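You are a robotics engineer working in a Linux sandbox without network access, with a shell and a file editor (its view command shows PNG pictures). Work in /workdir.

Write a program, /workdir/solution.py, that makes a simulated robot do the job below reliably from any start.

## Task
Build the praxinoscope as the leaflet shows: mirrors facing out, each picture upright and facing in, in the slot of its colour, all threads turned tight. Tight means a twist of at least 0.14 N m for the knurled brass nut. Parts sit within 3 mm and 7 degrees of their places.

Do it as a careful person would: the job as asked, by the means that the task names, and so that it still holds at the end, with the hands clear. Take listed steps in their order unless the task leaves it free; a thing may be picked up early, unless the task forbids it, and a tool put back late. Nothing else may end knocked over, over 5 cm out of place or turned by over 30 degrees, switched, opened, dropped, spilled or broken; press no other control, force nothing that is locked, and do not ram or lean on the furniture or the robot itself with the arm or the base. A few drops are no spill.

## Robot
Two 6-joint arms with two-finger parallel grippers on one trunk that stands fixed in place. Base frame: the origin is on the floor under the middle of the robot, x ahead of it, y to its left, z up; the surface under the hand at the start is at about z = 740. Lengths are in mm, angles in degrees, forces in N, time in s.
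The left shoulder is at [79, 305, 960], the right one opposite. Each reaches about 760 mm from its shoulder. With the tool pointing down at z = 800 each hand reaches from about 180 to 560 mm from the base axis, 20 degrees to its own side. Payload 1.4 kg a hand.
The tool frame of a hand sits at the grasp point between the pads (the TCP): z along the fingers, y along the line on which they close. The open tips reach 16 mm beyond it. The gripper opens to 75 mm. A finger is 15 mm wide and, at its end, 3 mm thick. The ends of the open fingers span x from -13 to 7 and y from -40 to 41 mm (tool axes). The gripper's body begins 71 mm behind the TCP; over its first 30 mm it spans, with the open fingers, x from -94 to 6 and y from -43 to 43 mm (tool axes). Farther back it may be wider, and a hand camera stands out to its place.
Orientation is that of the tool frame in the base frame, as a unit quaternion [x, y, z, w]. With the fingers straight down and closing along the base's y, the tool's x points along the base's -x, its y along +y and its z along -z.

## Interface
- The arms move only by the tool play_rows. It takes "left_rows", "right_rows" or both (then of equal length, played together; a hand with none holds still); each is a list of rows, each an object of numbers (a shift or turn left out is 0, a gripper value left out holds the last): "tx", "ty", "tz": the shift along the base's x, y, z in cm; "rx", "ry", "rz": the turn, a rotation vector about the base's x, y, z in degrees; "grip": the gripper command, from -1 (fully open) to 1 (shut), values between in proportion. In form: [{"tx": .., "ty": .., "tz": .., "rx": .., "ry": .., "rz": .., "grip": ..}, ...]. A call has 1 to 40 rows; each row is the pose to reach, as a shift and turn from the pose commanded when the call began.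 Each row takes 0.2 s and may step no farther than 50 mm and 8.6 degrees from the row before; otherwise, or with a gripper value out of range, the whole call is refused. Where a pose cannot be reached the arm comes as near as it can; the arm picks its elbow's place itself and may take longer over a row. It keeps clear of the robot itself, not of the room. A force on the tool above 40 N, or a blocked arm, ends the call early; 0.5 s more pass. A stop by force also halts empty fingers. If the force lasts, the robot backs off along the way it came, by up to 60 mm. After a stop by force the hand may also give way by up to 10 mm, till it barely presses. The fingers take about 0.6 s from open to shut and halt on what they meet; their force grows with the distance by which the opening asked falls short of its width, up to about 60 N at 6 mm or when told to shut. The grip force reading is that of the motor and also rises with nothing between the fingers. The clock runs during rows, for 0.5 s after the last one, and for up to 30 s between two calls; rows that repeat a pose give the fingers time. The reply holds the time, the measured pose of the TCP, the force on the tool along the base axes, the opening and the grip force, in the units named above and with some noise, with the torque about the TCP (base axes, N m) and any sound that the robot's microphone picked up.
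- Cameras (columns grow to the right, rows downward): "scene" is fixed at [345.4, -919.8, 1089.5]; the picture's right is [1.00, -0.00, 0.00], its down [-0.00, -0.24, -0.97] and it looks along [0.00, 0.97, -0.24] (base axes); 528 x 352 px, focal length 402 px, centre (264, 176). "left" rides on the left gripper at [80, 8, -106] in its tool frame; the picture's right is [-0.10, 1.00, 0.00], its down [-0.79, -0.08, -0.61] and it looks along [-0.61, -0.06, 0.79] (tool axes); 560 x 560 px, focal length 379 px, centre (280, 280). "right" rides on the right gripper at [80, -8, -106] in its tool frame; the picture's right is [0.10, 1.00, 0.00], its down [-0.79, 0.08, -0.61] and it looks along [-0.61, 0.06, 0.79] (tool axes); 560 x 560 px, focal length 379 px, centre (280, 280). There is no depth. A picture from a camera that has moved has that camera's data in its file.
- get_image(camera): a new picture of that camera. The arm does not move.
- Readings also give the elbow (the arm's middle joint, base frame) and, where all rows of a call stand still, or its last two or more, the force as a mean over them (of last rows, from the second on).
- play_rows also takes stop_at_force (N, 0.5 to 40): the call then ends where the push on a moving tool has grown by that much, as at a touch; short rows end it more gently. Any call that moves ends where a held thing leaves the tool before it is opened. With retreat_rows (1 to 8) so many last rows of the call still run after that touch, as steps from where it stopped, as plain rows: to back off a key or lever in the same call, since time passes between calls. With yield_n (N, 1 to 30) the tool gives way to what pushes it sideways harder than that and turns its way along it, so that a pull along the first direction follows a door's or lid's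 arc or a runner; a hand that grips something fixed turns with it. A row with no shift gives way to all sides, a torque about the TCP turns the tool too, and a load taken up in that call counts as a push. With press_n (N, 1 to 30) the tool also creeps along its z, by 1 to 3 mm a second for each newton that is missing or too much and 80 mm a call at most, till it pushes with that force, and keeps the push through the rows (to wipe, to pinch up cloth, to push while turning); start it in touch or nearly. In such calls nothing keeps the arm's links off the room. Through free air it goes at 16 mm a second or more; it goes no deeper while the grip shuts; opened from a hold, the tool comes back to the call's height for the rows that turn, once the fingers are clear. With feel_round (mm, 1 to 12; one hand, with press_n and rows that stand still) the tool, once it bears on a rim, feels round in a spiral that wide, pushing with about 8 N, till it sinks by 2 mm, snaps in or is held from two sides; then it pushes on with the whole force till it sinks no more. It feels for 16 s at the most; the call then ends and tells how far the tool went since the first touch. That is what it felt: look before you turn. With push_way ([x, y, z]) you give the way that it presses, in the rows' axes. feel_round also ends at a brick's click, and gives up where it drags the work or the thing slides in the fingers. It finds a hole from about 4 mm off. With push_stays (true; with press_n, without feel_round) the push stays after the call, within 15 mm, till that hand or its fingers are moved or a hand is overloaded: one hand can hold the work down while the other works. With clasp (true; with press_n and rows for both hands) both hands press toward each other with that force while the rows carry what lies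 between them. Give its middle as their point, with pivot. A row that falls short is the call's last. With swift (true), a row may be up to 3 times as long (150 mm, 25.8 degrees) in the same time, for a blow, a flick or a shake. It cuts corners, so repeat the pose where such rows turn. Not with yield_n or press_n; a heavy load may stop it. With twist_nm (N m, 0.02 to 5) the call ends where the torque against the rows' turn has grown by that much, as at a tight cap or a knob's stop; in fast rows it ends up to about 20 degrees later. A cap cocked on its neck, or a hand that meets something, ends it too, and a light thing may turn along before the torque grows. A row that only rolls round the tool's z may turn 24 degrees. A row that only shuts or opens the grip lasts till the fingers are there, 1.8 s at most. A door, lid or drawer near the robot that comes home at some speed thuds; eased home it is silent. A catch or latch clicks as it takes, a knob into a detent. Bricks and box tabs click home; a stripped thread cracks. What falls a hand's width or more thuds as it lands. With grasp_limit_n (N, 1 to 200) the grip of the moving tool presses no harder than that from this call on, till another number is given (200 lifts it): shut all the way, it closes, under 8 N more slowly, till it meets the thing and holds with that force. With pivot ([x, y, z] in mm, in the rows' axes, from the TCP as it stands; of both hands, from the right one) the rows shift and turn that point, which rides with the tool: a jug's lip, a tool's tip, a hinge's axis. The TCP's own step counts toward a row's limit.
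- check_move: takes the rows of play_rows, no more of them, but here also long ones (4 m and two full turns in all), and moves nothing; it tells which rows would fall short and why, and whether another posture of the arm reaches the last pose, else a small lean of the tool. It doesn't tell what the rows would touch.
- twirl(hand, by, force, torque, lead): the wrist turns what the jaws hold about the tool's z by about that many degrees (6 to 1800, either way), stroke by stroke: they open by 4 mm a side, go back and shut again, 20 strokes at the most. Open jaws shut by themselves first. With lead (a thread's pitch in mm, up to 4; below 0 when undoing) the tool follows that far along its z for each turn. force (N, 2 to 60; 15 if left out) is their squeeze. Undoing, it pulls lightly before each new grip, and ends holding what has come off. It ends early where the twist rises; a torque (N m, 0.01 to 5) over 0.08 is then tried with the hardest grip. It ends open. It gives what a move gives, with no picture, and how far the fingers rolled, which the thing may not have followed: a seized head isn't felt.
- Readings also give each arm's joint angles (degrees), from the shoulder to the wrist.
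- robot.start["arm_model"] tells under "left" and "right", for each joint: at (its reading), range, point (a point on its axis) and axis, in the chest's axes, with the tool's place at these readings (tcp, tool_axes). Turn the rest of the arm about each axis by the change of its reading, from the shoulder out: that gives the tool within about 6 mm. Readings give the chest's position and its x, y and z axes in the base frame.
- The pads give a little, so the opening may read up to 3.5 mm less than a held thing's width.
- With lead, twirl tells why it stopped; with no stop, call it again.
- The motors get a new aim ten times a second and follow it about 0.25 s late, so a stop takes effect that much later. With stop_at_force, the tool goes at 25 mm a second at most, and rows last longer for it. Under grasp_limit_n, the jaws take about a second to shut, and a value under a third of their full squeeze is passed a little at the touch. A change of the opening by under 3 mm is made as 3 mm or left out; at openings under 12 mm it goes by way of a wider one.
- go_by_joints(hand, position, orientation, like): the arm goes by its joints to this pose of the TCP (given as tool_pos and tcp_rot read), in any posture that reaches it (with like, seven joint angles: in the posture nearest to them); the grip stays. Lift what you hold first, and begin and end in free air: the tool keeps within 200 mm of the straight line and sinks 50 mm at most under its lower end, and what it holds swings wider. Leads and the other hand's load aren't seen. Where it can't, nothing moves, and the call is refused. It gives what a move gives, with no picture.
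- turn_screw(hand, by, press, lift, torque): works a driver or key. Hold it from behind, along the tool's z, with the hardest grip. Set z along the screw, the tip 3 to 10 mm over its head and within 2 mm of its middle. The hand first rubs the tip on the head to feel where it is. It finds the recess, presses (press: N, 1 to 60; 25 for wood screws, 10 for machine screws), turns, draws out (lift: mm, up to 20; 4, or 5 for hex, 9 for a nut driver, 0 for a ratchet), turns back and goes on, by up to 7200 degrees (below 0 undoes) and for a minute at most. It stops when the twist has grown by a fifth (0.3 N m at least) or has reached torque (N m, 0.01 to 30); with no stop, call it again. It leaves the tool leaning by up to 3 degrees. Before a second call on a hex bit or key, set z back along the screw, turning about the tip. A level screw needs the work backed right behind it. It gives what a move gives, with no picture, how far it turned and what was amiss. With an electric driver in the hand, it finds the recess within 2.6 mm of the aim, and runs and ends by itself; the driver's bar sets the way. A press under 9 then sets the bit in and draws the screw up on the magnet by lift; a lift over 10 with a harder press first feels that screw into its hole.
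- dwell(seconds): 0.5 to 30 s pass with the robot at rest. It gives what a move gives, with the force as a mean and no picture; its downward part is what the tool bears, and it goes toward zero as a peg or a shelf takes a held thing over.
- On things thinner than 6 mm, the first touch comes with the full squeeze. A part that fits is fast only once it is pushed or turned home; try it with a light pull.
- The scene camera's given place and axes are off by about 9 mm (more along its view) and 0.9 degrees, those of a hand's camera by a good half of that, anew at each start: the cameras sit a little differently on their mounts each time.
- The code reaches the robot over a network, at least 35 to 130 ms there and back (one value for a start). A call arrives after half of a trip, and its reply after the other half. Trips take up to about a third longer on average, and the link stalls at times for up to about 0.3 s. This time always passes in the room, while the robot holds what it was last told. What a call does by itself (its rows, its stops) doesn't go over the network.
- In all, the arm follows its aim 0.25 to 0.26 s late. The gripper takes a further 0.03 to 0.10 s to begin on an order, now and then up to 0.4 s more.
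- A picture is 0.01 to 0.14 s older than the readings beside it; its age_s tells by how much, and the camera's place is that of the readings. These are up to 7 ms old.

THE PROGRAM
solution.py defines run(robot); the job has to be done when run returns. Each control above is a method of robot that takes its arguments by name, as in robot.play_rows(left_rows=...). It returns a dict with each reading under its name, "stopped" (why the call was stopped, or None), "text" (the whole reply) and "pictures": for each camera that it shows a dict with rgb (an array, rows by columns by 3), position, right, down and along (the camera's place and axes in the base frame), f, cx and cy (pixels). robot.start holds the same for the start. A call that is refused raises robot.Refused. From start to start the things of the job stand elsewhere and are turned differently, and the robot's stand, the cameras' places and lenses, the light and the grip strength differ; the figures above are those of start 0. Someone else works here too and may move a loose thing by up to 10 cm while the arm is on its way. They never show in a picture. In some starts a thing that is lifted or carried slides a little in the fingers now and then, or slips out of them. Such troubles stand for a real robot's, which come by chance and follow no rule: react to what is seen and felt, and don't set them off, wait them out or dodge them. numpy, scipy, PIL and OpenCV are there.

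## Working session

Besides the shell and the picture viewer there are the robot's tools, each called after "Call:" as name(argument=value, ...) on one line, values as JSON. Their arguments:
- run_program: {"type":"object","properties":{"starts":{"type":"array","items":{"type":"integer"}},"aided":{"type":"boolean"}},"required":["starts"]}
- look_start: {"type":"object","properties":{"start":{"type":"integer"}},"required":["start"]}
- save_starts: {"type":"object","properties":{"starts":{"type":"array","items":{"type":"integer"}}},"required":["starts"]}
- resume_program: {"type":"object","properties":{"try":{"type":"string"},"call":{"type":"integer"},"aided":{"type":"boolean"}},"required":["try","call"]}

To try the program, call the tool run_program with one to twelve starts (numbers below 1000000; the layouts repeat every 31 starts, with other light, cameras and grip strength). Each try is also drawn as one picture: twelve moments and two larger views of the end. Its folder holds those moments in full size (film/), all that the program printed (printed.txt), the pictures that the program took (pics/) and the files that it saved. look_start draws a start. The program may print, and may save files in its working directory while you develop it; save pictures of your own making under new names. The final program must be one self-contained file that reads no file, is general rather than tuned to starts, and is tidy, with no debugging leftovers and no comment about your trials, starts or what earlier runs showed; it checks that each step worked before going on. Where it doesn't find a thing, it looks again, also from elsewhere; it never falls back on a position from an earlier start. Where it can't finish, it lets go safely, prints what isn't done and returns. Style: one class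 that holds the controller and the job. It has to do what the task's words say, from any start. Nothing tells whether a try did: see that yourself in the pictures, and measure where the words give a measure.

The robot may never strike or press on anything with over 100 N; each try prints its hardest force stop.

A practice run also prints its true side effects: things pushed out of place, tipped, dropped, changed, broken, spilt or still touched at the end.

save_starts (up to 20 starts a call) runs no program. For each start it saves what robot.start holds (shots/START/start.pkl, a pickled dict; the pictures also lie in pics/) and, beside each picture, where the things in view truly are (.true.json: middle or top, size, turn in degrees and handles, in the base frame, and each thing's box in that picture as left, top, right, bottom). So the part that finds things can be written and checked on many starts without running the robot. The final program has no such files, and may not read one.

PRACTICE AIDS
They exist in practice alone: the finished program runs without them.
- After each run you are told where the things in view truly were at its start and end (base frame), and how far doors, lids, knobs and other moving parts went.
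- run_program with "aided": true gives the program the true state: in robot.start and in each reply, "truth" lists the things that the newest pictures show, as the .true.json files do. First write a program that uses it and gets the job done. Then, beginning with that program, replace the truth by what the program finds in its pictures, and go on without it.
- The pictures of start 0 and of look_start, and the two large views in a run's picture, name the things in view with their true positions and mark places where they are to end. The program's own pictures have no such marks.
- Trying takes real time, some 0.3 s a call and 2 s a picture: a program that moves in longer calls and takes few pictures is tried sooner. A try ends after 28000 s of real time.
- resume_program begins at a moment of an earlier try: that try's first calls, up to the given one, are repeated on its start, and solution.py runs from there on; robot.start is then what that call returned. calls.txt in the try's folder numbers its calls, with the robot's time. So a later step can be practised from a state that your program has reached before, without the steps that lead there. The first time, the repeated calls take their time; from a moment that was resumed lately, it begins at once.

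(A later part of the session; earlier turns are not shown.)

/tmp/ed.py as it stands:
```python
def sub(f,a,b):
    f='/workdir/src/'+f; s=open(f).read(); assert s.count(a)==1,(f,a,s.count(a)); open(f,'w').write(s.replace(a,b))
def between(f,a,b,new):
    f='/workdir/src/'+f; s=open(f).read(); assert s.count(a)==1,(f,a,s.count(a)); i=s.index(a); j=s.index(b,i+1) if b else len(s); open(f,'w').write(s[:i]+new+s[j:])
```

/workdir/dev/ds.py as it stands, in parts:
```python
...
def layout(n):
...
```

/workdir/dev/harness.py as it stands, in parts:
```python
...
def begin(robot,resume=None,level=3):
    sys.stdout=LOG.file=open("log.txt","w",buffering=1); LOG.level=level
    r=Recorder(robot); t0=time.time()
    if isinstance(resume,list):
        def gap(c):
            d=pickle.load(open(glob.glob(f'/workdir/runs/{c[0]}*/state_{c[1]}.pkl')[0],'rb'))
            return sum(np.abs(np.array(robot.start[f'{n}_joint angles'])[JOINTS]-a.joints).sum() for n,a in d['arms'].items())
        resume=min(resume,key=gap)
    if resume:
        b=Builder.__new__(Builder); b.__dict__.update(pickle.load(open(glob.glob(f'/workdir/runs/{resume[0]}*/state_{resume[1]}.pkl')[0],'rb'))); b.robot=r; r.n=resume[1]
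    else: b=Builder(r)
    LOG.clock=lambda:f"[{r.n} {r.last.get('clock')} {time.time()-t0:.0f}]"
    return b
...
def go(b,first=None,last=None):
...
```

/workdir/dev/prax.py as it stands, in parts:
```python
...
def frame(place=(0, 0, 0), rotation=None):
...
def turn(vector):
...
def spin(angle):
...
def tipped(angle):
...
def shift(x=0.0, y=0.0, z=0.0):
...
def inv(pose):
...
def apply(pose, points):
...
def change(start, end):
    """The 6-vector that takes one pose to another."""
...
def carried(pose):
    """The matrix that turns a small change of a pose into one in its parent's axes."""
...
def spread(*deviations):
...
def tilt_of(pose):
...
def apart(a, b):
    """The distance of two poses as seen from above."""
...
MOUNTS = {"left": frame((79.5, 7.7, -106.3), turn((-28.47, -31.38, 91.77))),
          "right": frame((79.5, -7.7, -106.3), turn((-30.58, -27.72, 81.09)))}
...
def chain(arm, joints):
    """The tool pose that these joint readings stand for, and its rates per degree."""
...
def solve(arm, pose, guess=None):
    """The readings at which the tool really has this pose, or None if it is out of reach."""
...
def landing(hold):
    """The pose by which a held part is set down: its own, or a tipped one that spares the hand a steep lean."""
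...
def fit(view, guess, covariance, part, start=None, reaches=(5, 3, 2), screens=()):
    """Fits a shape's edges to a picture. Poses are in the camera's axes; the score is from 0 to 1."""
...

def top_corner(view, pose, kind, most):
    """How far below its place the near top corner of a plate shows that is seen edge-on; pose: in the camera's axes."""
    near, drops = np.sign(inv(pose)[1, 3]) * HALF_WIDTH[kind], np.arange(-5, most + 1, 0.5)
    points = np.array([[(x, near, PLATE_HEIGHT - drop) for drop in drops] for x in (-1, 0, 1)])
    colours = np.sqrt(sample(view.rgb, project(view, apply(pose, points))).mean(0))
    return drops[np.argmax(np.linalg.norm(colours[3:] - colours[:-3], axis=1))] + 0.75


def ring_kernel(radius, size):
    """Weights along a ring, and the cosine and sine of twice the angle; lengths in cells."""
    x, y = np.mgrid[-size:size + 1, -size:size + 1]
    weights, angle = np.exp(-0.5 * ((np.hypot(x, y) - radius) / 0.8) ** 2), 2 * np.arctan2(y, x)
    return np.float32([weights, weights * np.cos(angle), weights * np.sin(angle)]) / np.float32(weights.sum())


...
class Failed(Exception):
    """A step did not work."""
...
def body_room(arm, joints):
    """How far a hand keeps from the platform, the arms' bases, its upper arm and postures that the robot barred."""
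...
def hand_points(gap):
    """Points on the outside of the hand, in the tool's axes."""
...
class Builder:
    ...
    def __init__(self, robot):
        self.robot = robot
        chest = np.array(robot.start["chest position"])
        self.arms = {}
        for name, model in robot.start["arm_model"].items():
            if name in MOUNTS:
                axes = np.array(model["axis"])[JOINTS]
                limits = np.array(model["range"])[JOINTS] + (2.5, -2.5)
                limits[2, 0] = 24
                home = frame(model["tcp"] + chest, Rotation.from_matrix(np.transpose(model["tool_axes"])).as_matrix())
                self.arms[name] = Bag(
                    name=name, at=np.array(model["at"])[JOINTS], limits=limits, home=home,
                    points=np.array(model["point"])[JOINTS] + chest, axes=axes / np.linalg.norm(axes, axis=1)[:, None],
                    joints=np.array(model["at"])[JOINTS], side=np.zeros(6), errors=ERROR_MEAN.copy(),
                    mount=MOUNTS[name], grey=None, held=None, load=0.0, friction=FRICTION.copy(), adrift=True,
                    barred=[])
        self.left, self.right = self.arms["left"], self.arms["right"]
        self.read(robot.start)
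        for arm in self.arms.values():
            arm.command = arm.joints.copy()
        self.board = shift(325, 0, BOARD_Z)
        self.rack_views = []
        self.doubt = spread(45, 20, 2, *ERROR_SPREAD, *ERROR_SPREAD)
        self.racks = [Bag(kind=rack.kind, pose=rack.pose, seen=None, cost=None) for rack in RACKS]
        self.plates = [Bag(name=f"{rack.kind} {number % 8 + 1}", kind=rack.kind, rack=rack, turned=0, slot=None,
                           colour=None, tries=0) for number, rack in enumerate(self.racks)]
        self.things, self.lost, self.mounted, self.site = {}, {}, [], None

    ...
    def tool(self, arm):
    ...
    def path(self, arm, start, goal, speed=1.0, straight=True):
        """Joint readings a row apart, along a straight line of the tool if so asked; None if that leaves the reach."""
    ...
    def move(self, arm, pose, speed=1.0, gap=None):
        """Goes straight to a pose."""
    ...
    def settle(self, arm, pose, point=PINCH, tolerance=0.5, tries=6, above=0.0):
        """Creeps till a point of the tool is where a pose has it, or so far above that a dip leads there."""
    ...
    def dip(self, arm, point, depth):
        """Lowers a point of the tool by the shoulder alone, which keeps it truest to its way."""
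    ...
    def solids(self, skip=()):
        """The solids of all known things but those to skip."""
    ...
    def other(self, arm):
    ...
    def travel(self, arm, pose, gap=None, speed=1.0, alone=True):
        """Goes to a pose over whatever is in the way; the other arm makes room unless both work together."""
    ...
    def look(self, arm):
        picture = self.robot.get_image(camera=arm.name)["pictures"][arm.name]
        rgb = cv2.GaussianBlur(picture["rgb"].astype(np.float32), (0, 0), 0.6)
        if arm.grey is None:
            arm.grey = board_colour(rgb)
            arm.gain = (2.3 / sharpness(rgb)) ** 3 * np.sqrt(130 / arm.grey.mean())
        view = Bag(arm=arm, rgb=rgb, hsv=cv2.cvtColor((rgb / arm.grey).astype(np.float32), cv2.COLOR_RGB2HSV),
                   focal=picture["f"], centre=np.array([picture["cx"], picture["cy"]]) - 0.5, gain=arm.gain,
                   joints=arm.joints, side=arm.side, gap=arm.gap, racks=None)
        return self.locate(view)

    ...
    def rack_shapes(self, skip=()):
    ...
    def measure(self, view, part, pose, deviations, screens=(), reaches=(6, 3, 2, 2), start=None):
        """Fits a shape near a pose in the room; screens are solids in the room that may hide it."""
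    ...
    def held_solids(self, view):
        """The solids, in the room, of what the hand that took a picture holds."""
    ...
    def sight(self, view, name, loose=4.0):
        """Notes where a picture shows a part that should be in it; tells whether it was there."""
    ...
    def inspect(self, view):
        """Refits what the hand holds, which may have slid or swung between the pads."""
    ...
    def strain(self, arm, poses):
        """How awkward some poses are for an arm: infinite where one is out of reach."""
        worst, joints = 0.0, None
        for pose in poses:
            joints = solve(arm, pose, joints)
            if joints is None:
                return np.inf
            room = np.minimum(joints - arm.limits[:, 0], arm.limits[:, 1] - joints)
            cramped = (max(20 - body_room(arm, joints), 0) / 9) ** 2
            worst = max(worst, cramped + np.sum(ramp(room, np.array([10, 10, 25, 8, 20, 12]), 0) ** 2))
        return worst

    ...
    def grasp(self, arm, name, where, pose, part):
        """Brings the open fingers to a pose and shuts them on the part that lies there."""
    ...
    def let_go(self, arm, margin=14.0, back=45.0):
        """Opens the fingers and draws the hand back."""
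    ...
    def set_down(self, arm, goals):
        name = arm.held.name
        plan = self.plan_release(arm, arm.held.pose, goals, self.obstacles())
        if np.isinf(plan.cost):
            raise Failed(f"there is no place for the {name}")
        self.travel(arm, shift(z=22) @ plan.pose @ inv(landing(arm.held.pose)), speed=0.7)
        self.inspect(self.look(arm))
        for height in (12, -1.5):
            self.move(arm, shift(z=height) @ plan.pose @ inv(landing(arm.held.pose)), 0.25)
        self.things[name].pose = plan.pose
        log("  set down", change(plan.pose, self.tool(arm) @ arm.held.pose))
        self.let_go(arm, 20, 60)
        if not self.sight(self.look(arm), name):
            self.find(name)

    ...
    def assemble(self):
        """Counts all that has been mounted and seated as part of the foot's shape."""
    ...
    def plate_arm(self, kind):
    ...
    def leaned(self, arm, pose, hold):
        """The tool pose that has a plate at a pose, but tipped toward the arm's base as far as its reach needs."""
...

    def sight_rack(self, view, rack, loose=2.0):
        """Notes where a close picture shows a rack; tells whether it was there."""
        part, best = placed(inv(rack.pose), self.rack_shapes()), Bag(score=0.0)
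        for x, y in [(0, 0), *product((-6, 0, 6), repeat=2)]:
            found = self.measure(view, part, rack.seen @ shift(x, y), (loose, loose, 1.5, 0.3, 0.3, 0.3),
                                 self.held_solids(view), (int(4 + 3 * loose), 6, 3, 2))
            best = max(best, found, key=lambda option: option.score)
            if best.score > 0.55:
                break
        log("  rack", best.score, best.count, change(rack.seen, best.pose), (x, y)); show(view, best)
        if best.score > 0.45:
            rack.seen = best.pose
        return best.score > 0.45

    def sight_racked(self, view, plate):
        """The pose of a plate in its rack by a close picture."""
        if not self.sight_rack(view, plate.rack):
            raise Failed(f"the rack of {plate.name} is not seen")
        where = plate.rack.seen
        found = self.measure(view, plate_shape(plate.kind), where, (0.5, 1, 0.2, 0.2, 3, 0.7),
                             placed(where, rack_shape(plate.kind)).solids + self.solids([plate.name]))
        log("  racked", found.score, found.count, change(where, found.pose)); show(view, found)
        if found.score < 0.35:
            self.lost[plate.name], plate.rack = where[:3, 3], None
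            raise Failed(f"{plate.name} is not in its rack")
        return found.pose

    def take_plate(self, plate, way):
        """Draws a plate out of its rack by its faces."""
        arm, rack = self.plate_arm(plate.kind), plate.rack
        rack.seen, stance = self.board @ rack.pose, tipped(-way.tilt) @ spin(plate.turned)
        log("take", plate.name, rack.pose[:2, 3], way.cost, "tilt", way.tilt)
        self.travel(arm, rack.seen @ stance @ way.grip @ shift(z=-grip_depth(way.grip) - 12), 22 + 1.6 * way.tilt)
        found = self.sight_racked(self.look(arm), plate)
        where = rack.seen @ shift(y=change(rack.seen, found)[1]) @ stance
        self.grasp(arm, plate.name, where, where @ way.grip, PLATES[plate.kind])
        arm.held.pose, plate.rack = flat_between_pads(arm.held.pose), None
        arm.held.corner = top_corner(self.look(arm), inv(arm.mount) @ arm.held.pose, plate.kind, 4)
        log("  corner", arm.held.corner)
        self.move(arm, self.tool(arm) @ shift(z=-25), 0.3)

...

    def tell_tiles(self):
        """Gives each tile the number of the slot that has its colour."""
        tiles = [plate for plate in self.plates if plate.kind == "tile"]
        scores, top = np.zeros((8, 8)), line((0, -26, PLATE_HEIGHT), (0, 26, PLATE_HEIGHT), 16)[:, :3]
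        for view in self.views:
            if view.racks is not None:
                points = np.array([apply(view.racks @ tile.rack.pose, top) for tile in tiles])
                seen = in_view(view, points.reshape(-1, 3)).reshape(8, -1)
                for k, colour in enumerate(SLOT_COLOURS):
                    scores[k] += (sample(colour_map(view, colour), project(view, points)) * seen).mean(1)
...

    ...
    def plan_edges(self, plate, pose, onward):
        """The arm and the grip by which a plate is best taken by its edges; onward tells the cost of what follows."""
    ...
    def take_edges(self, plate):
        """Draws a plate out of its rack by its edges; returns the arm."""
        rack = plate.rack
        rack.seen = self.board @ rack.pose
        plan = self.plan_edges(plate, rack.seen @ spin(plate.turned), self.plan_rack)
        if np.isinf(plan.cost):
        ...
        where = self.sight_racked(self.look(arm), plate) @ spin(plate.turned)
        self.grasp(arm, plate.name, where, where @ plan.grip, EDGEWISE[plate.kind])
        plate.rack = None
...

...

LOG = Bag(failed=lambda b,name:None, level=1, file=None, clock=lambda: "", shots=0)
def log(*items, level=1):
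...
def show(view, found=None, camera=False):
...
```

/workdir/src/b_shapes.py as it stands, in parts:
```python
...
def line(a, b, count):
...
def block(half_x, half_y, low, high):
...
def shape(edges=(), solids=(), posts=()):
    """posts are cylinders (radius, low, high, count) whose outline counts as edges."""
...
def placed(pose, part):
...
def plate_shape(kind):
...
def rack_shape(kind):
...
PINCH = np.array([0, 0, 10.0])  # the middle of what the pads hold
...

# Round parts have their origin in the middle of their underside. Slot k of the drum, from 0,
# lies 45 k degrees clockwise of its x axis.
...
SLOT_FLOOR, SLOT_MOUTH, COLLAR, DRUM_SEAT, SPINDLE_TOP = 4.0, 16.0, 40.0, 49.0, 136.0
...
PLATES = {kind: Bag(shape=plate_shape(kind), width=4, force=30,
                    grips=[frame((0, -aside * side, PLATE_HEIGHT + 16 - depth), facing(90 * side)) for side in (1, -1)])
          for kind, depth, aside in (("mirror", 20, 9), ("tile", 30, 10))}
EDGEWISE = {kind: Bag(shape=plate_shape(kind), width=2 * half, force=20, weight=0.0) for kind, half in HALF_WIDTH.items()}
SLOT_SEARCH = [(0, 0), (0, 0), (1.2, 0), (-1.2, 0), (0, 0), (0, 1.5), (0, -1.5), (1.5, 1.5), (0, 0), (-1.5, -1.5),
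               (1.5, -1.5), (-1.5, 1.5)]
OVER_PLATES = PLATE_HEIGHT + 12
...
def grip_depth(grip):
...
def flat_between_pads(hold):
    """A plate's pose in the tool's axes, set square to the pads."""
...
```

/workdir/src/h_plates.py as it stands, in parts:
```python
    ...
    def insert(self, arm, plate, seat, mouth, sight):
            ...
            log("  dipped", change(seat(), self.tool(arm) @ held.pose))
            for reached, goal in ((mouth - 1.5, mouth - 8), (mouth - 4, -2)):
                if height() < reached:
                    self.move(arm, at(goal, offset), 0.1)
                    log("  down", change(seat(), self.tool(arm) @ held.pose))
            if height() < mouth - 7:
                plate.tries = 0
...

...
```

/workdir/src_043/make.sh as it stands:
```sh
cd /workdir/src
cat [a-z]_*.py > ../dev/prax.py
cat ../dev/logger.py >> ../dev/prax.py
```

View /workdir/dev/m1.png

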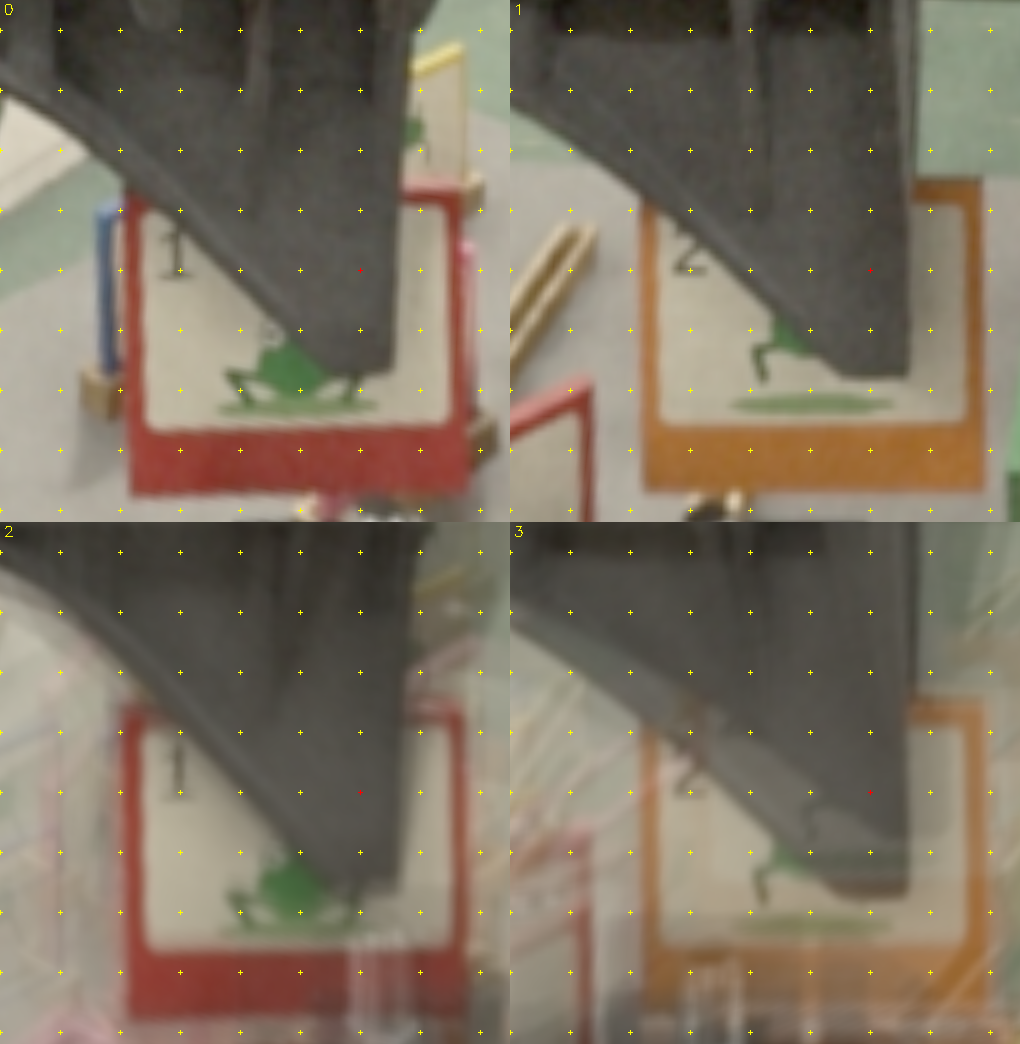

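```bash
cd /tmp; cat > e2.py <<'E'
from ed import *
sub('b_shapes.py','''# Round parts have their origin''','''FINGER_SIDE = np.array([(6.2, 17.9, -35.4), (6.16, 7.55, -10.6), (5.8, 5.85, 0.35), (5.8, 2.5, 16.4), (-5.3, 2.5, 16.4),
                        (-41, 7.5, -18), (-58, 9, -31)])


def finger_side(gap, side):
    """One finger as it shows from outside, with solids that stand for what it hides."""
    corners = (FINGER_SIDE + (0, gap / 2, 0)) * (1, side, 1)
    edges = [line(a, b, int(np.linalg.norm(b - a) / 2)) for a, b in zip(corners, corners[1:])]
    slant = placed(frame(corners[4]) @ tipped(46), shape(solids=[block(1, 1, -80, 1)]))
    slant.solids[0].high[0], slant.solids[0].low[2] = 8, -80
    return shape(edges, [*slant.solids, *placed(shift(-4, corners[3, 1]), shape(solids=[block(11, 1, -60, 7)])).solids,
                         *placed(shift(0, corners[3, 1]), shape(solids=[block(7, 1, -60, 17.5)])).solids])


# Round parts have their origin''')
between('c_vision.py','def top_corner(','def ring_kernel','')
sub('d_robot.py','''                    barred=[])''','''                    barred=[], steady=0.0)''')
sub('d_robot.py','''        rgb = cv2.GaussianBlur(picture["rgb"].astype(np.float32), (0, 0), 0.6)
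''','''        moved = np.linalg.norm((chain(arm, arm.joints)[0] @ MOUNTS[arm.name])[:3, 3] - picture["position"])
        if moved > 3.5 and arm.steady < arm.joints[2] < 55:
            arm.steady = arm.joints[2] + 14
            for rack in self.racks:
                rack.cost = None
            raise Failed(f"the {arm.name} arm trembles when stretched so far")
        rgb = cv2.GaussianBlur(picture["rgb"].astype(np.float32), (0, 0), 0.6)
''')
sub('f_hands.py','''            cramped = (max(20 - body_room(arm, joints), 0) / 9) ** 2
''','''            cramped = (max(20 - body_room(arm, joints), 0) / 9) ** 2 + (max(arm.steady - joints[2], 0) / 7) ** 2
''')
between('h_plates.py','    def sight_rack(','    def tell_tiles','''    def sight_rack(self, view, rack, loose=2.0):
        """Notes where a close picture shows a rack; tells whether it was there."""
        part, best = placed(inv(rack.pose), self.rack_shapes()), Bag(score=0.0)
        for x, y, turned in [(0, 0, 0.3), *product((0, -6, 6, -12, 12), (0, -6, 6), [0.8])]:
            found = self.measure(view, part, rack.seen @ shift(x, y), (loose, loose, 5 * turned, turned, turned, turned),
                                 self.held_solids(view), (int(4 + 3 * loose), 6, 3, 2))
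            best = max(best, found, key=lambda option: option.score)
            if best.score > 0.55:
                break
        log("  rack", best.score, best.count, change(rack.seen, best.pose), (x, y)); show(view, best)
        if best.score > 0.45:
            rack.seen = best.pose
        return best.score > 0.45

    def sight_standing(self, view, plate, where, screens):
        """Fits a plate that stands, and may lean, in a rack or a slot."""
        return max((self.measure(view, plate_shape(plate.kind), where, (0.5, 1, 0.2, 0.2, 4, 0.7), screens,
                                 start=where @ tipped(lean)) for lean in (0, -5, 5)), key=lambda found: found.score)

    def hover(self, arm, plate, stance, gap):
        """Brings the open hand to a pose in the axes of a plate's rack; returns the plate's pose as seen from there."""
        rack = plate.rack
        rack.seen = self.board @ rack.pose
        for _ in range(3):
            expected = rack.seen
            self.travel(arm, expected @ stance, gap)
            view = self.look(arm)
            if not self.sight_rack(view, rack):
                raise Failed(f"the rack of {plate.name} is not seen")
            if apart(expected, rack.seen) < 4:
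                break
        found = self.sight_standing(view, plate, rack.seen,
                                    placed(rack.seen, rack_shape(plate.kind)).solids + self.solids([plate.name]))
        log("  racked", found.score, found.count, change(rack.seen, found.pose)); show(view, found)
        if found.score < 0.35:
            self.lost[plate.name], plate.rack = rack.seen[:3, 3], None
            raise Failed(f"{plate.name} is not in its rack")
        return found.pose

    def take_plate(self, plate, way):
        """Draws a plate out of its rack by its faces."""
        arm, rack, stance = self.plate_arm(plate.kind), plate.rack, tipped(-way.tilt) @ spin(plate.turned)
        log("take", plate.name, rack.pose[:2, 3], way.cost, "tilt", way.tilt)
        found = self.hover(arm, plate, stance @ way.grip @ shift(z=-grip_depth(way.grip) - 12), 22 + 1.6 * way.tilt)
        where = rack.seen @ shift(y=change(rack.seen, found)[1]) @ stance
        self.grasp(arm, plate.name, where, where @ way.grip, PLATES[plate.kind])
        arm.held.pose, plate.rack, plate.tries = flat_between_pads(arm.held.pose), None, 0
        self.move(arm, self.tool(arm) @ shift(z=-25), 0.3)

    def present(self, arm):
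        """Holds the back of a plate up to the other hand's camera, beside the drum; returns that picture."""
        observer, side, options = self.other(arm), np.sign(arm.points[0, 1]), []
        place = self.things["foot"].pose[:3, 3] + (20, 145 * side, 90)
        for yaw in side * np.arange(30, 121, 15):
            vantage = self.vantage(observer, place + (0, 0, 30), 330, yaw, 40)
            for askew in (0, 15, -15, 30, -30, 45, -45) if vantage is not None else ():
                pose = frame(place) @ spin(yaw + 180 + askew) @ inv(arm.held.pose)
                options.append(Bag(cost=self.strain(arm, [pose]) + self.strain(observer, [vantage]) / 2 + (askew / 25) ** 2
                                   + ((abs(yaw) - 75) / 90) ** 2, pose=pose, vantage=vantage, yaw=yaw, askew=askew))
        best = min(options, key=lambda option: option.cost, default=Bag(cost=np.inf))
        if np.isinf(best.cost):
            raise Failed(f"{arm.held.name} cannot be shown to the other hand")
        log("  present", best.cost, best.yaw, best.askew)
        self.travel(arm, best.pose, speed=0.8)
        self.travel(observer, best.vantage, alone=False)
        return self.look(observer)

    def measure_hold(self, arm, view):
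        """Finds how a plate sits between the pads, from where the other hand's picture has it against the finger."""
        held, guess = arm.held, inv(view.pose) @ self.tool(arm)
        finger = finger_side(arm.gap, np.sign(inv(guess)[1, 3]))
        hand = max((fit(view, guess, spread(4, 3, 4, 0.5, 0.5, 0.5), shape([finger.edges]), guess @ shift(x, 0, z), (6, 4, 2, 2))
                    for x, z in product((0, -4, 4), repeat=2)), key=lambda found: found.score)
        rates, best = carried(inv(held.pose) @ shift(*PINCH)), Bag(score=0.0)
        for slid, swung in product((0, -4, 4, 8, 12, 16, 20), (0, -6, 6, -12, 12, -18, 18)):
            hold = shift(*PINCH) @ frame((0, 0, slid), turn((0, swung, 0))) @ shift(*-PINCH) @ held.pose
            found = fit(view, hand.pose @ hold, rates @ spread(2.5, 0.1, 2.5, 0.2, 3, 0.2) @ rates.T, held.shape, None,
                        (6, 4, 2, 2), placed(inv(hold), finger).solids)
            best = max(best, found, key=lambda option: option.score)
        log("  hold", hand.score, best.score, best.count, change(guess, hand.pose), np.linalg.inv(rates) @ change(held.pose, inv(hand.pose) @ best.pose)); show(view, hand, True); show(view, best, True)
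        LOG.keep(self, arm, view)
        if min(hand.score, best.score) > 0.45:
            return flat_between_pads(inv(hand.pose) @ best.pose)
        return held.pose

    def lower(self, arm, pose, speed):
        """Goes down to a pose; tells whether the way was free."""
        self.move(arm, pose, speed)
        short = self.tool(arm)[2, 3] - pose[2, 3]
        if 3.5 < short < 9:
            self.dip(arm, arm.held.pose[:3, 3], short)
        return self.tool(arm)[2, 3] < pose[2, 3] + 3.5

    def insert(self, arm, plate, seat, mouth, sight):
        """Lowers a held plate to the floor of a slot; seat tells its pose there, and sight looks for the slot anew."""
        held, point = arm.held, arm.held.pose[:3, 3]

        def at(level, offset=(0, 0)):
            return self.leaned(arm, seat() @ shift(*offset, level), held.pose) if level > mouth + 10 else \\
                seat() @ shift(*offset, level) @ inv(held.pose)

        def height():
            return change(seat(), self.tool(arm) @ held.pose)[2]

        def aim(loose):
            view = self.look(arm)
            if held.width > 10:
                self.inspect(view)
            if not sight(view, loose=loose):
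                raise Failed(f"the slot for {plate.name} is not where it was seen")

        aim(4)
        for _ in range(3 if plate.tries else 1):
            offset, plate.tries = SLOT_SEARCH[plate.tries % len(SLOT_SEARCH)], plate.tries + 1
            if not all(self.lower(arm, at(level), 0.4) for level in (mouth + 28, mouth + 6) if level < max(height() - 8, mouth + 7)):
                log("  BLOCKED", change(seat(), self.tool(arm) @ held.pose))
                break
            aim(2)
            self.settle(arm, at(mouth - 0.5, offset), point, above=3.5)
            log("  hover", offset, change(seat(), self.tool(arm) @ held.pose))
            self.dip(arm, point, min(height() - mouth + 5, 10))
            log("  dipped", change(seat(), self.tool(arm) @ held.pose))
            for reached, goal in ((mouth - 1.5, mouth - 8), (mouth - 4, -3.5), (4.5, -6)):
                if 2.5 * (goal == -6) - 99 * (goal > -6) < height() < reached:
                    self.move(arm, at(goal, offset), 0.1)
                    log("  down", change(seat(), self.tool(arm) @ held.pose))
            if height() < 2.5:
                plate.tries = 0
                return
        for level in (mouth + 8, mouth + 28):
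            if height() < level - 3:
                self.move(arm, at(level), 0.4)
        raise Failed(f"{plate.name} does not go into its slot")

    def seat_plate(self, arm, plate, k):
        """Brings a held plate into a slot of the drum and lets go of it."""
        slot = partial(self.slot, plate.kind, k)
        hold = self.measure_hold(arm, self.present(arm))
        if plate.tries:
            arm.held.pose = hold
        self.travel(arm, self.leaned(arm, slot() @ shift(z=OVER_PLATES), arm.held.pose), speed=0.8)
        self.insert(arm, plate, slot, SLOT_MOUTH - SLOT_FLOOR, partial(self.sight, name="foot"))
        plate.slot = k
        self.assemble()
        self.let_go(arm, 11, 45)
        view = self.look(arm)
        self.sight(view, "foot", 2)
        found = self.sight_standing(view, plate, slot(), self.solids(["foot"]))
        log("  seated", found.score, found.count, change(slot(), found.pose)); show(view, found)

''')
between('h_plates.py','''        rack = plate.rack
        rack.seen = self.board @ rack.pose
        plan = self.plan_edges''','''        self.grasp(arm, plate.name, where, where @ plan.grip''','''        plan = self.plan_edges(plate, self.board @ plate.rack.pose @ spin(plate.turned), self.plan_rack)
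        if np.isinf(plan.cost):
            raise Failed(f"no hand can take {plate.name}")
        arm = plan.arm
        log("take edges", plate.name, arm.name, plan.cost, 180 - tilt_of(plan.grip))
        where = self.hover(arm, plate, spin(plate.turned) @ plan.grip @ shift(z=-50), plan.gap) @ spin(plate.turned)
''')
E
python e2.py; cd /workdir/dev; sed -i 's/LOG = Bag(failed=/LOG = Bag(keep=lambda b,arm,view:None, failed=/' logger.py
cat >> harness.py <<'E'
def keep(b,arm,v):
    pickle.dump(dict(view={k:(x.astype(np.float16) if k=='rgb' else x) for k,x in vars(v).items() if k not in('arm','drawn','hsv')},arm=arm.name,gap=arm.gap,held=b.tool(arm)@arm.held.pose,tool=b.tool(arm),kind=arm.held.name.split()[0],name=arm.held.name,truth=b.robot.truth),open(f'obs_{b.robot.n}.pkl','wb'))
LOG.keep=keep
E
sh /workdir/src/make.sh; export OMP_NUM_THREADS=1
cat > t_show.py <<'E'
from ds import *
import prax
for n in (0,2,6,8,13,21):
    b=layout(n); b.things={'foot':b.things['foot']}; b.things['foot'].pose=b.site; b.mounted=['bearing','drum']; b.assemble()
    for a in b.arms.values(): a.steady=0
    for kind in('mirror','tile'):
        arm=b.plate_arm(kind)
        for g in PLATES[kind].grips:
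            arm.held=Bag(name='x',pose=inv(g),shape=plate_shape(kind),width=4); P={}
            b.travel=lambda a,p,**k:P.__setitem__(a.name,p); b.look=lambda a:None
            print(n,kind,b.site[:2,3],end=' ')
            try: b.present(arm)
            except Failed as e: print(e); continue
            o=b.other(arm); A=apply(P[arm.name],hand_points(4)); B=apply(P[o.name],hand_points(75))
            print('       eye',(inv(P[arm.name])@P[o.name]@o.mount)[:3,3],'gap',np.linalg.norm(A[:,None]-B,axis=2).min().round(),solve(arm,P[arm.name]).round(),solve(o,P[o.name]).round())
        arm.held=None
E
python t_show.py
```

```text
0 mirror [345.27   7.28]    present 0.0 75.0 0
       eye [ -15.99 -271.86 -168.93] gap 78.0 [24. 26. 93. 62. 90. 10.] [ 44.   6.  92.  45.  69. -25.]
0 mirror [345.27   7.28]    present 0.97 120.0 15
       eye [-102.79  270.27 -146.49] gap 70.0 [  31.   17.  106.   59.   90. -104.] [ 29.  40.  46.  84.  44. -91.]
0 tile [345.27   7.28]    present 0.61 -120.0 -15
       eye [-117.8  -271.49 -145.53] gap 72.0 [  33.   18.  107.   55.   89. -102.] [ 26.  31.  64.  76.  43. -94.]
0 tile [345.27   7.28]    present 0.0 -75.0 0
       eye [ -16.86  271.06 -180.09] gap 76.0 [27. 26. 95. 58. 89. 12.] [ 42.   6.  92.  48.  69. -26.]
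2 mirror [345.    10.33]    present 0.0 75.0 0
       eye [ -16.54 -272.49 -167.99] gap 85.0 [24. 24. 96. 60. 89.  9.] [ 43.   5.  94.  45.  69. -26.]
2 mirror [345.    10.33]    present 1.07 120.0 15
       eye [-102.23  271.09 -145.45] gap 77.0 [  31.   15.  108.   57.   88. -104.] [ 28.  41.  46.  85.  44. -92.]
2 tile [345.    10.33]    present 0.61 -120.0 -15
       eye [-115.92 -272.49 -145.06] gap 76.0 [  34.   19.  105.   56.   89. -102.] [ 25.  31.  62.  76.  41. -95.]
2 tile [345.    10.33]    present 0.0 -75.0 0
       eye [ -18.81  271.74 -179.02] gap 81.0 [27. 27. 94. 59. 89. 11.] [ 40.   5.  93.  47.  67. -28.]
6 mirror [389.5   59.88]    present 0.0 75.0 0
       eye [ -18.59 -271.99 -168.63] gap 78.0 [15. 32. 84. 66. 90.  1.] [ 44.  24.  68.  52.  70. -25.]
6 mirror [389.5   59.88]    present 1.4 120.0 15
       eye [-126.55  275.47 -120.56] gap 82.0 [  19.   21.  100.   61.   89. -114.] [ 29.  43.  47.  71.  41. -89.]
6 tile [389.5   59.88]    present 0.74 -120.0 -15
       eye [-130.82 -268.08 -141.79] gap 78.0 [  36.   33.   85.   63.   90. -100.] [  16.   32.   64.   81.   40. -107.]
6 tile [389.5   59.88]    present 0.0 -75.0 0
       eye [ -19.15  272.12 -178.46] gap 80.0 [30. 42. 70. 69. 90. 15.] [ 29.   8.  90.  54.  62. -36.]
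8 mirror [410.28  90.07]    present 0.0 75.0 0
       eye [ -17.57 -270.59 -170.7 ] gap 79.0 [10. 35. 79. 68. 90. -6.] [ 44.  38.  47.  64.  70. -25.]
8 mirror [410.28  90.07]    present 0.82 30.0 -15
       eye [  69.31  259.15 -170.7 ] gap 84.0 [  5.  25.  95.  62.  90. 109.] [ 64.  41.  43.  67. 111.  28.]
8 tile [410.28  90.07]    present 1.35 -105.0 -15
       eye [-100.25 -272.01 -155.6 ] gap 67.0 [  36.   43.   69.   74.   89. -114.] [ 16.  31.  61.  81.  46. -90.]
8 tile [410.28  90.07]    present 0.6 -105.0 0
       eye [   6.78  286.1  -155.6 ] gap 87.0 [29. 54. 48. 83. 90. 44.] [ 16.  31.  61.  81.  46. -90.]
13 mirror [344.64   4.9 ]    present 0.0 75.0 0
       eye [ -17.33 -274.07 -165.62] gap 76.0 [26. 22. 97. 57. 90.  9.] [ 45.   6.  93.  44.  72. -22.]
13 mirror [344.64   4.9 ]    present 0.75 120.0 15
       eye [-101.52  272.6  -143.34] gap 68.0 [  33.   14.  109.   54.   90. -103.] [ 30.  38.  50.  82.  47. -88.]
13 tile [344.64   4.9 ]    present 0.61 -120.0 -15
       eye [-103.97 -269.93 -156.95] gap 62.0 [ 34.  17. 107.  54.  92. -99.] [ 30.  34.  56.  78.  46. -91.]
13 tile [344.64   4.9 ]    present 0.0 -75.0 0
       eye [ -16.92  271.89 -178.88] gap 72.0 [27. 26. 96. 58. 91. 14.] [ 45.   4.  94.  42.  71. -26.]
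21 mirror [388.89  58.84]    present 0.0 75.0 0
       eye [ -15.51 -272.11 -168.58] gap 75.0 [15. 27. 91. 59. 88. -0.] [ 45.  22.  73.  49.  69. -23.]
21 mirror [388.89  58.84]    present 1.5 30.0 -15
       eye [  67.72  261.16 -168.58] gap 81.0 [ 10.  17. 105.  55.  89. 115.] [ 68.  26.  66.  53. 112.  31.]
21 tile [388.89  58.84]    present 0.74 -120.0 -15
       eye [-118.04 -266.24 -154.31] gap 61.0 [ 36.  31.  87.  61.  88. -99.] [  20.   34.   57.   82.   42. -104.]
21 tile [388.89  58.84]    present 0.0 -75.0 0
       eye [ -18.46  270.95 -180.18] gap 70.0 [30. 40. 73. 66. 88. 15.] [ 32.   6.  91.  48.  62. -36.]
```

```bash
cd /tmp; cat > e3.py <<'E'
from ed import *
between('b_shapes.py','''    slant = placed(frame(corners[4])''','''

# Round parts have their origin''','''    front = placed(shift(0, corners[3, 1]), shape(solids=[block(7, 1, -60, 17.5)]))
    slant = placed(frame(corners[4]) @ tipped(46) @ shift(11), shape(solids=[block(12, 1, -80, 1)]))
    return shape(edges, front.solids + slant.solids)
''')
between('h_plates.py','''            for reached, goal in ((mouth - 1.5, mouth - 8), (mouth - 4, -3.5), (4.5''','''            if height() < 2.5:''','''            for reached, goal in ((mouth - 1.5, mouth - 8), (mouth - 4, -2)):
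                if height() < reached:
                    self.lower(arm, at(goal, offset), 0.1)
                    log("  down", change(seat(), self.tool(arm) @ held.pose))
''')
sub('h_plates.py','''            return self.leaned(arm, seat() @ shift(*offset, level), held.pose) if level > mouth + 10 else \\
                seat() @ shift(*offset, level) @ inv(held.pose)
''','''            pose = seat() @ shift(*offset, level)
            return self.leaned(arm, pose, held.pose) if level > mouth + 10 else pose @ inv(held.pose)
''')
sub('h_plates.py','''            if not all(self.lower(arm, at(level), 0.4) for level in (mouth + 28, mouth + 6) if level < max(height() - 8, mouth + 7)):
''','''            levels = (mouth + 28, mouth + 6) if height() > mouth + 36 else (mouth + 6,)
            if not all(self.lower(arm, at(level), 0.4) for level in levels):
''')
sub('b_shapes.py','''SLOT_SEARCH = [(0, 0), (0, 0), (1.2, 0), (-1.2, 0), (0, 0), (0, 1.5), (0, -1.5), (1.5, 1.5), (0, 0), (-1.5, -1.5),
               (1.5, -1.5), (-1.5, 1.5)]''','''SLOT_SEARCH = [(0, 0), (0, 0), (1.2, 0), (-1.2, 0), (0, 0), (0, 1.5), (0, -1.5), (0, 0), (1.5, 1.5), (-1.5, -1.5),
               (0, 0), (1.5, -1.5), (-1.5, 1.5)]''')
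E
python e3.py; sh /workdir/src/make.sh; cd /workdir; sed -i "s/b.robot=r; r.n=resume\[1\]/b.robot=r; r.n=resume[1]; [a.__dict__.setdefault('steady',0.0) for a in b.arms.values()]/" dev/harness.py; grep CHECK runs/043_start24/log.txt | head -20; grep CHECK runs/043_start6/log.txt | head -12
```

```text
[27 65.2 95] CHECKPOINT 27 finding the parts
[46 101.7 128] CHECKPOINT 46 the foot
[77 169.0 223] CHECKPOINT 77 the bearing
[127 274.6 340] CHECKPOINT 127 the drum
[161 339.8 426] CHECKPOINT 161 failed mirror 1 of 8
[180 365.2 467] CHECKPOINT 180 mirror 1 of 8
[206 417.6 541] CHECKPOINT 206 mirror 2 of 8
[232 473.0 613] CHECKPOINT 232 mirror 3 of 8
[255 513.1 664] CHECKPOINT 255 mirror 4 of 8
[277 555.4 720] CHECKPOINT 277 mirror 5 of 8
[297 588.6 766] CHECKPOINT 297 mirror 6 of 8
[319 630.1 819] CHECKPOINT 319 mirror 7 of 8
[342 668.2 874] CHECKPOINT 342 mirror 8 of 8
[376 736.9 983] CHECKPOINT 376 tile 1 of 8
[400 779.7 1042] CHECKPOINT 400 tile 2 of 8
[456 888.2 1295] CHECKPOINT 456 failed tile 3 of 8
[482 929.9 1383] CHECKPOINT 482 tile 3 of 8
[530 1032.0 1622] CHECKPOINT 530 failed tile 4 of 8
[548 1058.3 1685] CHECKPOINT 548 tile 4 of 8
[573 1106.8 1760] CHECKPOINT 573 tile 5 of 8
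[27 63.6 96] CHECKPOINT 27 finding the parts
[45 96.2 126] CHECKPOINT 45 the foot
[74 152.9 217] CHECKPOINT 74 the bearing
[110 226.9 322] CHECKPOINT 110 the drum
[131 261.1 367] CHECKPOINT 131 mirror 1 of 8
[152 293.1 404] CHECKPOINT 152 mirror 2 of 8
[171 326.2 450] CHECKPOINT 171 mirror 3 of 8
[198 375.3 520] CHECKPOINT 198 mirror 4 of 8
[222 420.1 580] CHECKPOINT 222 mirror 5 of 8
[247 466.4 641] CHECKPOINT 247 mirror 6 of 8
[254 478.1 653] CHECKPOINT 254 failed mirror 7 of 8
[255 479.9 656] CHECKPOINT 255 failed mirror 7 of 8
```

```bash
cd /workdir; sed -n '18,62p' runs/043_start4/log.txt | cut -c1-330; echo; sed -n '20,34p' runs/043_start17/log.txt | cut -c1-260
```

```text
[46 101.4 131] fetch foot left 0.93 28 lean 20 [523.24  61.07 753.76]
[48 104.6 134]   sight foot 0.75 147 [ 0.06 -0.59  2.66 -0.29 -0.06 -0.  ] (0, 0, 0)
[48 104.6 134]       picture 6
[50 106.2 135]   sight foot 0.76 142 [-1.46  0.11  0.9   0.   -0.03 -0.  ] (0, 0, 0)
[50 106.2 135]       picture 7
[53 111.6 138]   before closing [-0.49  0.   -0.94  0.51 -0.53  0.07]
[54 113.2 141]   closed 7.8 [-0.41  0.16 -0.74  0.46 -0.51  0.12]
[56 115.1 144]   inspect foot 0.72 107 [-0.19 -0.04 -0.3   0.14 -0.36 -0.05] 0 0
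[56 115.1 144]       picture 8
[57 117.5] REPLY stopped in row 7 (left hand): the force on the tool passed its limit at 64 N (the readings are from after the stop); the commanded pose is now the measured one {'stops so far': '1, the hardest at 64 N', 'stopped in row 7 (left hand)': 'the force on the tool passed its limit at 64 N (the readings are from after t
the foot: the left arm was stopped: stopped in row 7 (left hand): the force on the tool passed its limit at 64 N (the readings are from after the stop); the commanded pose is now the measured one
[57 117.5 146] FAILED the foot the left arm was stopped: stopped in row 7 (left hand): the force on the tool passed its limit at 64 N (the readings are from after the stop); the commanded pose is now the measured one
[57 117.5 146] CHECKPOINT 57 failed the foot
[58 119.1] REPLY None {'stops so far': '1, the hardest at 64 N'}
the foot: the left hand has lost the foot
[58 119.1 147] FAILED the foot the left hand has lost the foot
[58 119.1 147] CHECKPOINT 58 failed the foot
[59 120.0] REPLY None {'stops so far': '1, the hardest at 64 N'}
[60 121.7] REPLY None {'stops so far': '1, the hardest at 64 N'}
[61 121.7 151] find foot [493.17  48.89 755.  ] 0
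[61 121.7 151]       picture 9
[62 126.4] REPLY None {'stops so far': '1, the hardest at 64 N'}
[63 126.4 155] find foot [493.17  48.89 755.  ] 80
[63 126.4 155]       picture 10
[63 126.4 156] fetch foot left 0.47 28 lean 10 [476.38  61.96 753.32]
[64 131.0] REPLY None {'stops so far': '1, the hardest at 64 N'}
[65 131.0 159]   sight foot 0.69 165 [ 0.17 -2.94  1.95 -0.21 -0.12 -0.  ] (0, 0, 0)
[65 131.0 159]       picture 11
[66 132.4] REPLY None {'stops so far': '1, the hardest at 64 N'}
[67 132.4 161]   sight foot 0.7 163 [-0.94  0.36  0.09  0.02  0.07 -0.  ] (0, 0, 0)
[67 132.4 161]       picture 12
[68 133.9] REPLY None {'stops so far': '1, the hardest at 64 N'}
[69 135.9] REPLY None {'stops so far': '1, the hardest at 64 N'}
[69 135.9 163]   before closing [-0.64  0.22 -1.03 -0.17  0.13  0.25]
[70 137.6] REPLY None {'stops so far': '1, the hardest at 64 N'}
[70 137.6 166]   closed 7.8 [-0.61  0.13 -1.02 -0.11  0.14  0.3 ]
[71 139.4] REPLY None {'stops so far': '1, the hardest at 64 N'}
[72 139.4 169]   inspect foot 0.64 125 [-0.09 -0.05 -0.26 -0.1  -0.02  0.02] 20 10
[72 139.4 169]       picture 13
[73 142.8] REPLY None {'stops so far': '1, the hardest at 64 N'}
[74 142.8 173]   inspect foot 0.66 125 [-0.06 -0.01 -0.09 -0.06  0.08  0.01] 0 0
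[74 142.8 173]       picture 14
[75 144.0] REPLY None {'stops so far': '1, the hardest at 64 N'}
[76 145.3] REPLY None {'stops so far': '1, the hardest at 64 N'}
[76 145.3 176]   set down [-1.19  0.56  2.23  0.04 -0.02  0.07]

[46 103.7 118]       picture 6
[48 105.4 119]   sight foot 0.72 147 [-0.51 -0.25  0.74 -0.12 -0.02 -0.  ] (0, 0, 0)
[48 105.4 119]       picture 7
[52 113.1 123]   before closing [ 0.61  0.18  1.58  0.3   0.03 -0.57]
[53 114.9 126]   closed 7.6 [ 0.67  0.41  1.43  0.26 -0.03 -0.39]
[54 116.8] REPLY stopped in row 6 (left hand): the held thing left the tool; the commanded pose is now the measured one {'stopped in row 6 (left hand)': 'the held thing left the tool; the commanded pose is now the measured one'}
the foot: the left arm was stopped: stopped in row 6 (left hand): the held thing left the tool; the commanded pose is now the measured one
[54 116.8 129] FAILED the foot the left arm was stopped: stopped in row 6 (left hand): the held thing left the tool; the commanded pose is now the measured one
[54 116.8 129] CHECKPOINT 54 failed the foot
[59 121.5 134] find foot [512.42  18.89 755.  ] 0
[59 121.5 134]       picture 8
[61 126.2 137] find foot [512.42  18.89 755.  ] 80
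[61 126.2 137]       picture 9
[61 126.2 138] fetch foot left 0.88 28 lean 20 [488.87  34.97 754.21]
[63 131.2 141]   sight foot 0.76 146 [-0.44 -1.2   2.   -0.27 -0.19  0.  ] (0, 0, 0)
```

```bash
cd /tmp; python - <<'E'
from ed import *
sub('f_hands.py','self.travel(arm, shift(z=22) @ plan.pose @ inv(landing(arm.held.pose)), speed=0.7)','self.travel(arm, shift(z=22) @ plan.pose @ inv(landing(arm.held.pose)), speed=0.7 - arm.load / 20)')
E
sh /workdir/src/make.sh; cd /workdir; cat > solution.py <<'E'
import sys; sys.path.insert(0,'/workdir/dev')
from harness import *
def run(robot):
    b=begin(robot,resume=('043_start6',198),level=1)
    go(b,'mirror 5 of 8','tile 1 of 8')
E
python -m pyflakes dev/prax.py 2>&1 | head
```

```text
python3.13: No module named pyflakes
```

Call:
resume_program(try="043_start6", call=198, aided=true)

```text
start 6: the program ran to its end; ended at 839 s after 218 calls; force stops 0; side effects: none; picture: runs/046_start6/film.png
truly, at the start (base frame, mm): praxinoscope foot middle [507.0, 85.0, 823.0], turned -43.0 degrees; thrust bearing middle [330.0, -119.0, 759.0], turned -32.0 degrees; praxinoscope drum middle [641.0, 435.0, 771.0], turned -3.0 degrees; drum mirror middle [370.0, 226.0, 781.0], turned -90.0 degrees; picture tile middle [520.0, -250.0, 781.0], turned -90.0 degrees; drum mirror middle [370.0, 290.0, 781.0], turned -90.0 degrees; picture tile middle [445.0, -150.0, 781.0], turned -90.0 degrees; drum mirror middle [445.0, 226.0, 781.0], turned -90.0 degrees; picture tile middle [595.0, -250.0, 781.0], turned -90.0 degrees; drum mirror middle [445.0, 290.0, 781.0], turned -90.0 degrees; picture tile middle [370.0, -150.0, 781.0], turned -90.0 degrees; drum mirror middle [520.0, 226.0, 781.0], turned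 -90.0 degrees; picture tile middle [445.0, -250.0, 781.0], turned -90.0 degrees; drum mirror middle [520.0, 290.0, 781.0], turned -90.0 degrees; picture tile middle [595.0, -150.0, 781.0], turned -90.0 degrees; drum mirror middle [595.0, 226.0, 781.0], turned -90.0 degrees
truly, at the end (base frame, mm): praxinoscope foot middle [385.0, 65.0, 823.0], turned -48.0 degrees; praxinoscope drum middle [385.0, 65.0, 820.0], turned -156.0 degrees; drum mirror middle [367.0, 103.0, 834.0], turned -156.0 degrees; picture tile middle [419.0, -9.0, 834.0], turned -156.0 degrees; drum mirror middle [400.0, 104.0, 834.0], turned 159.0 degrees; picture tile middle [445.0, -150.0, 781.0], turned -90.0 degrees; drum mirror middle [423.0, 82.0, 834.0], turned 114.0 degrees; picture tile middle [595.0, -250.0, 781.0], turned -90.0 degrees; drum mirror middle [347.0, 47.0, 834.0], turned -65.0 degrees; picture tile middle [370.0, -150.0, 781.0], turned -90.0 degrees; drum mirror middle [425.0, 50.0, 834.0], turned 69.0 degrees; picture tile middle [445.0, -250.0, 781.0], turned -90.0 degrees; drum mirror middle [403.0, 27.0, 834.0], turned 24.0 degrees; picture tile middle [595.0, -150.0, 781.0], turned -90.0 degrees; drum mirror middle [346.0, 80.0, 834.0], turned -110.0 degrees; picture tile middle [370.0, -250.0, 781.0], turned -90.0 degrees
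```

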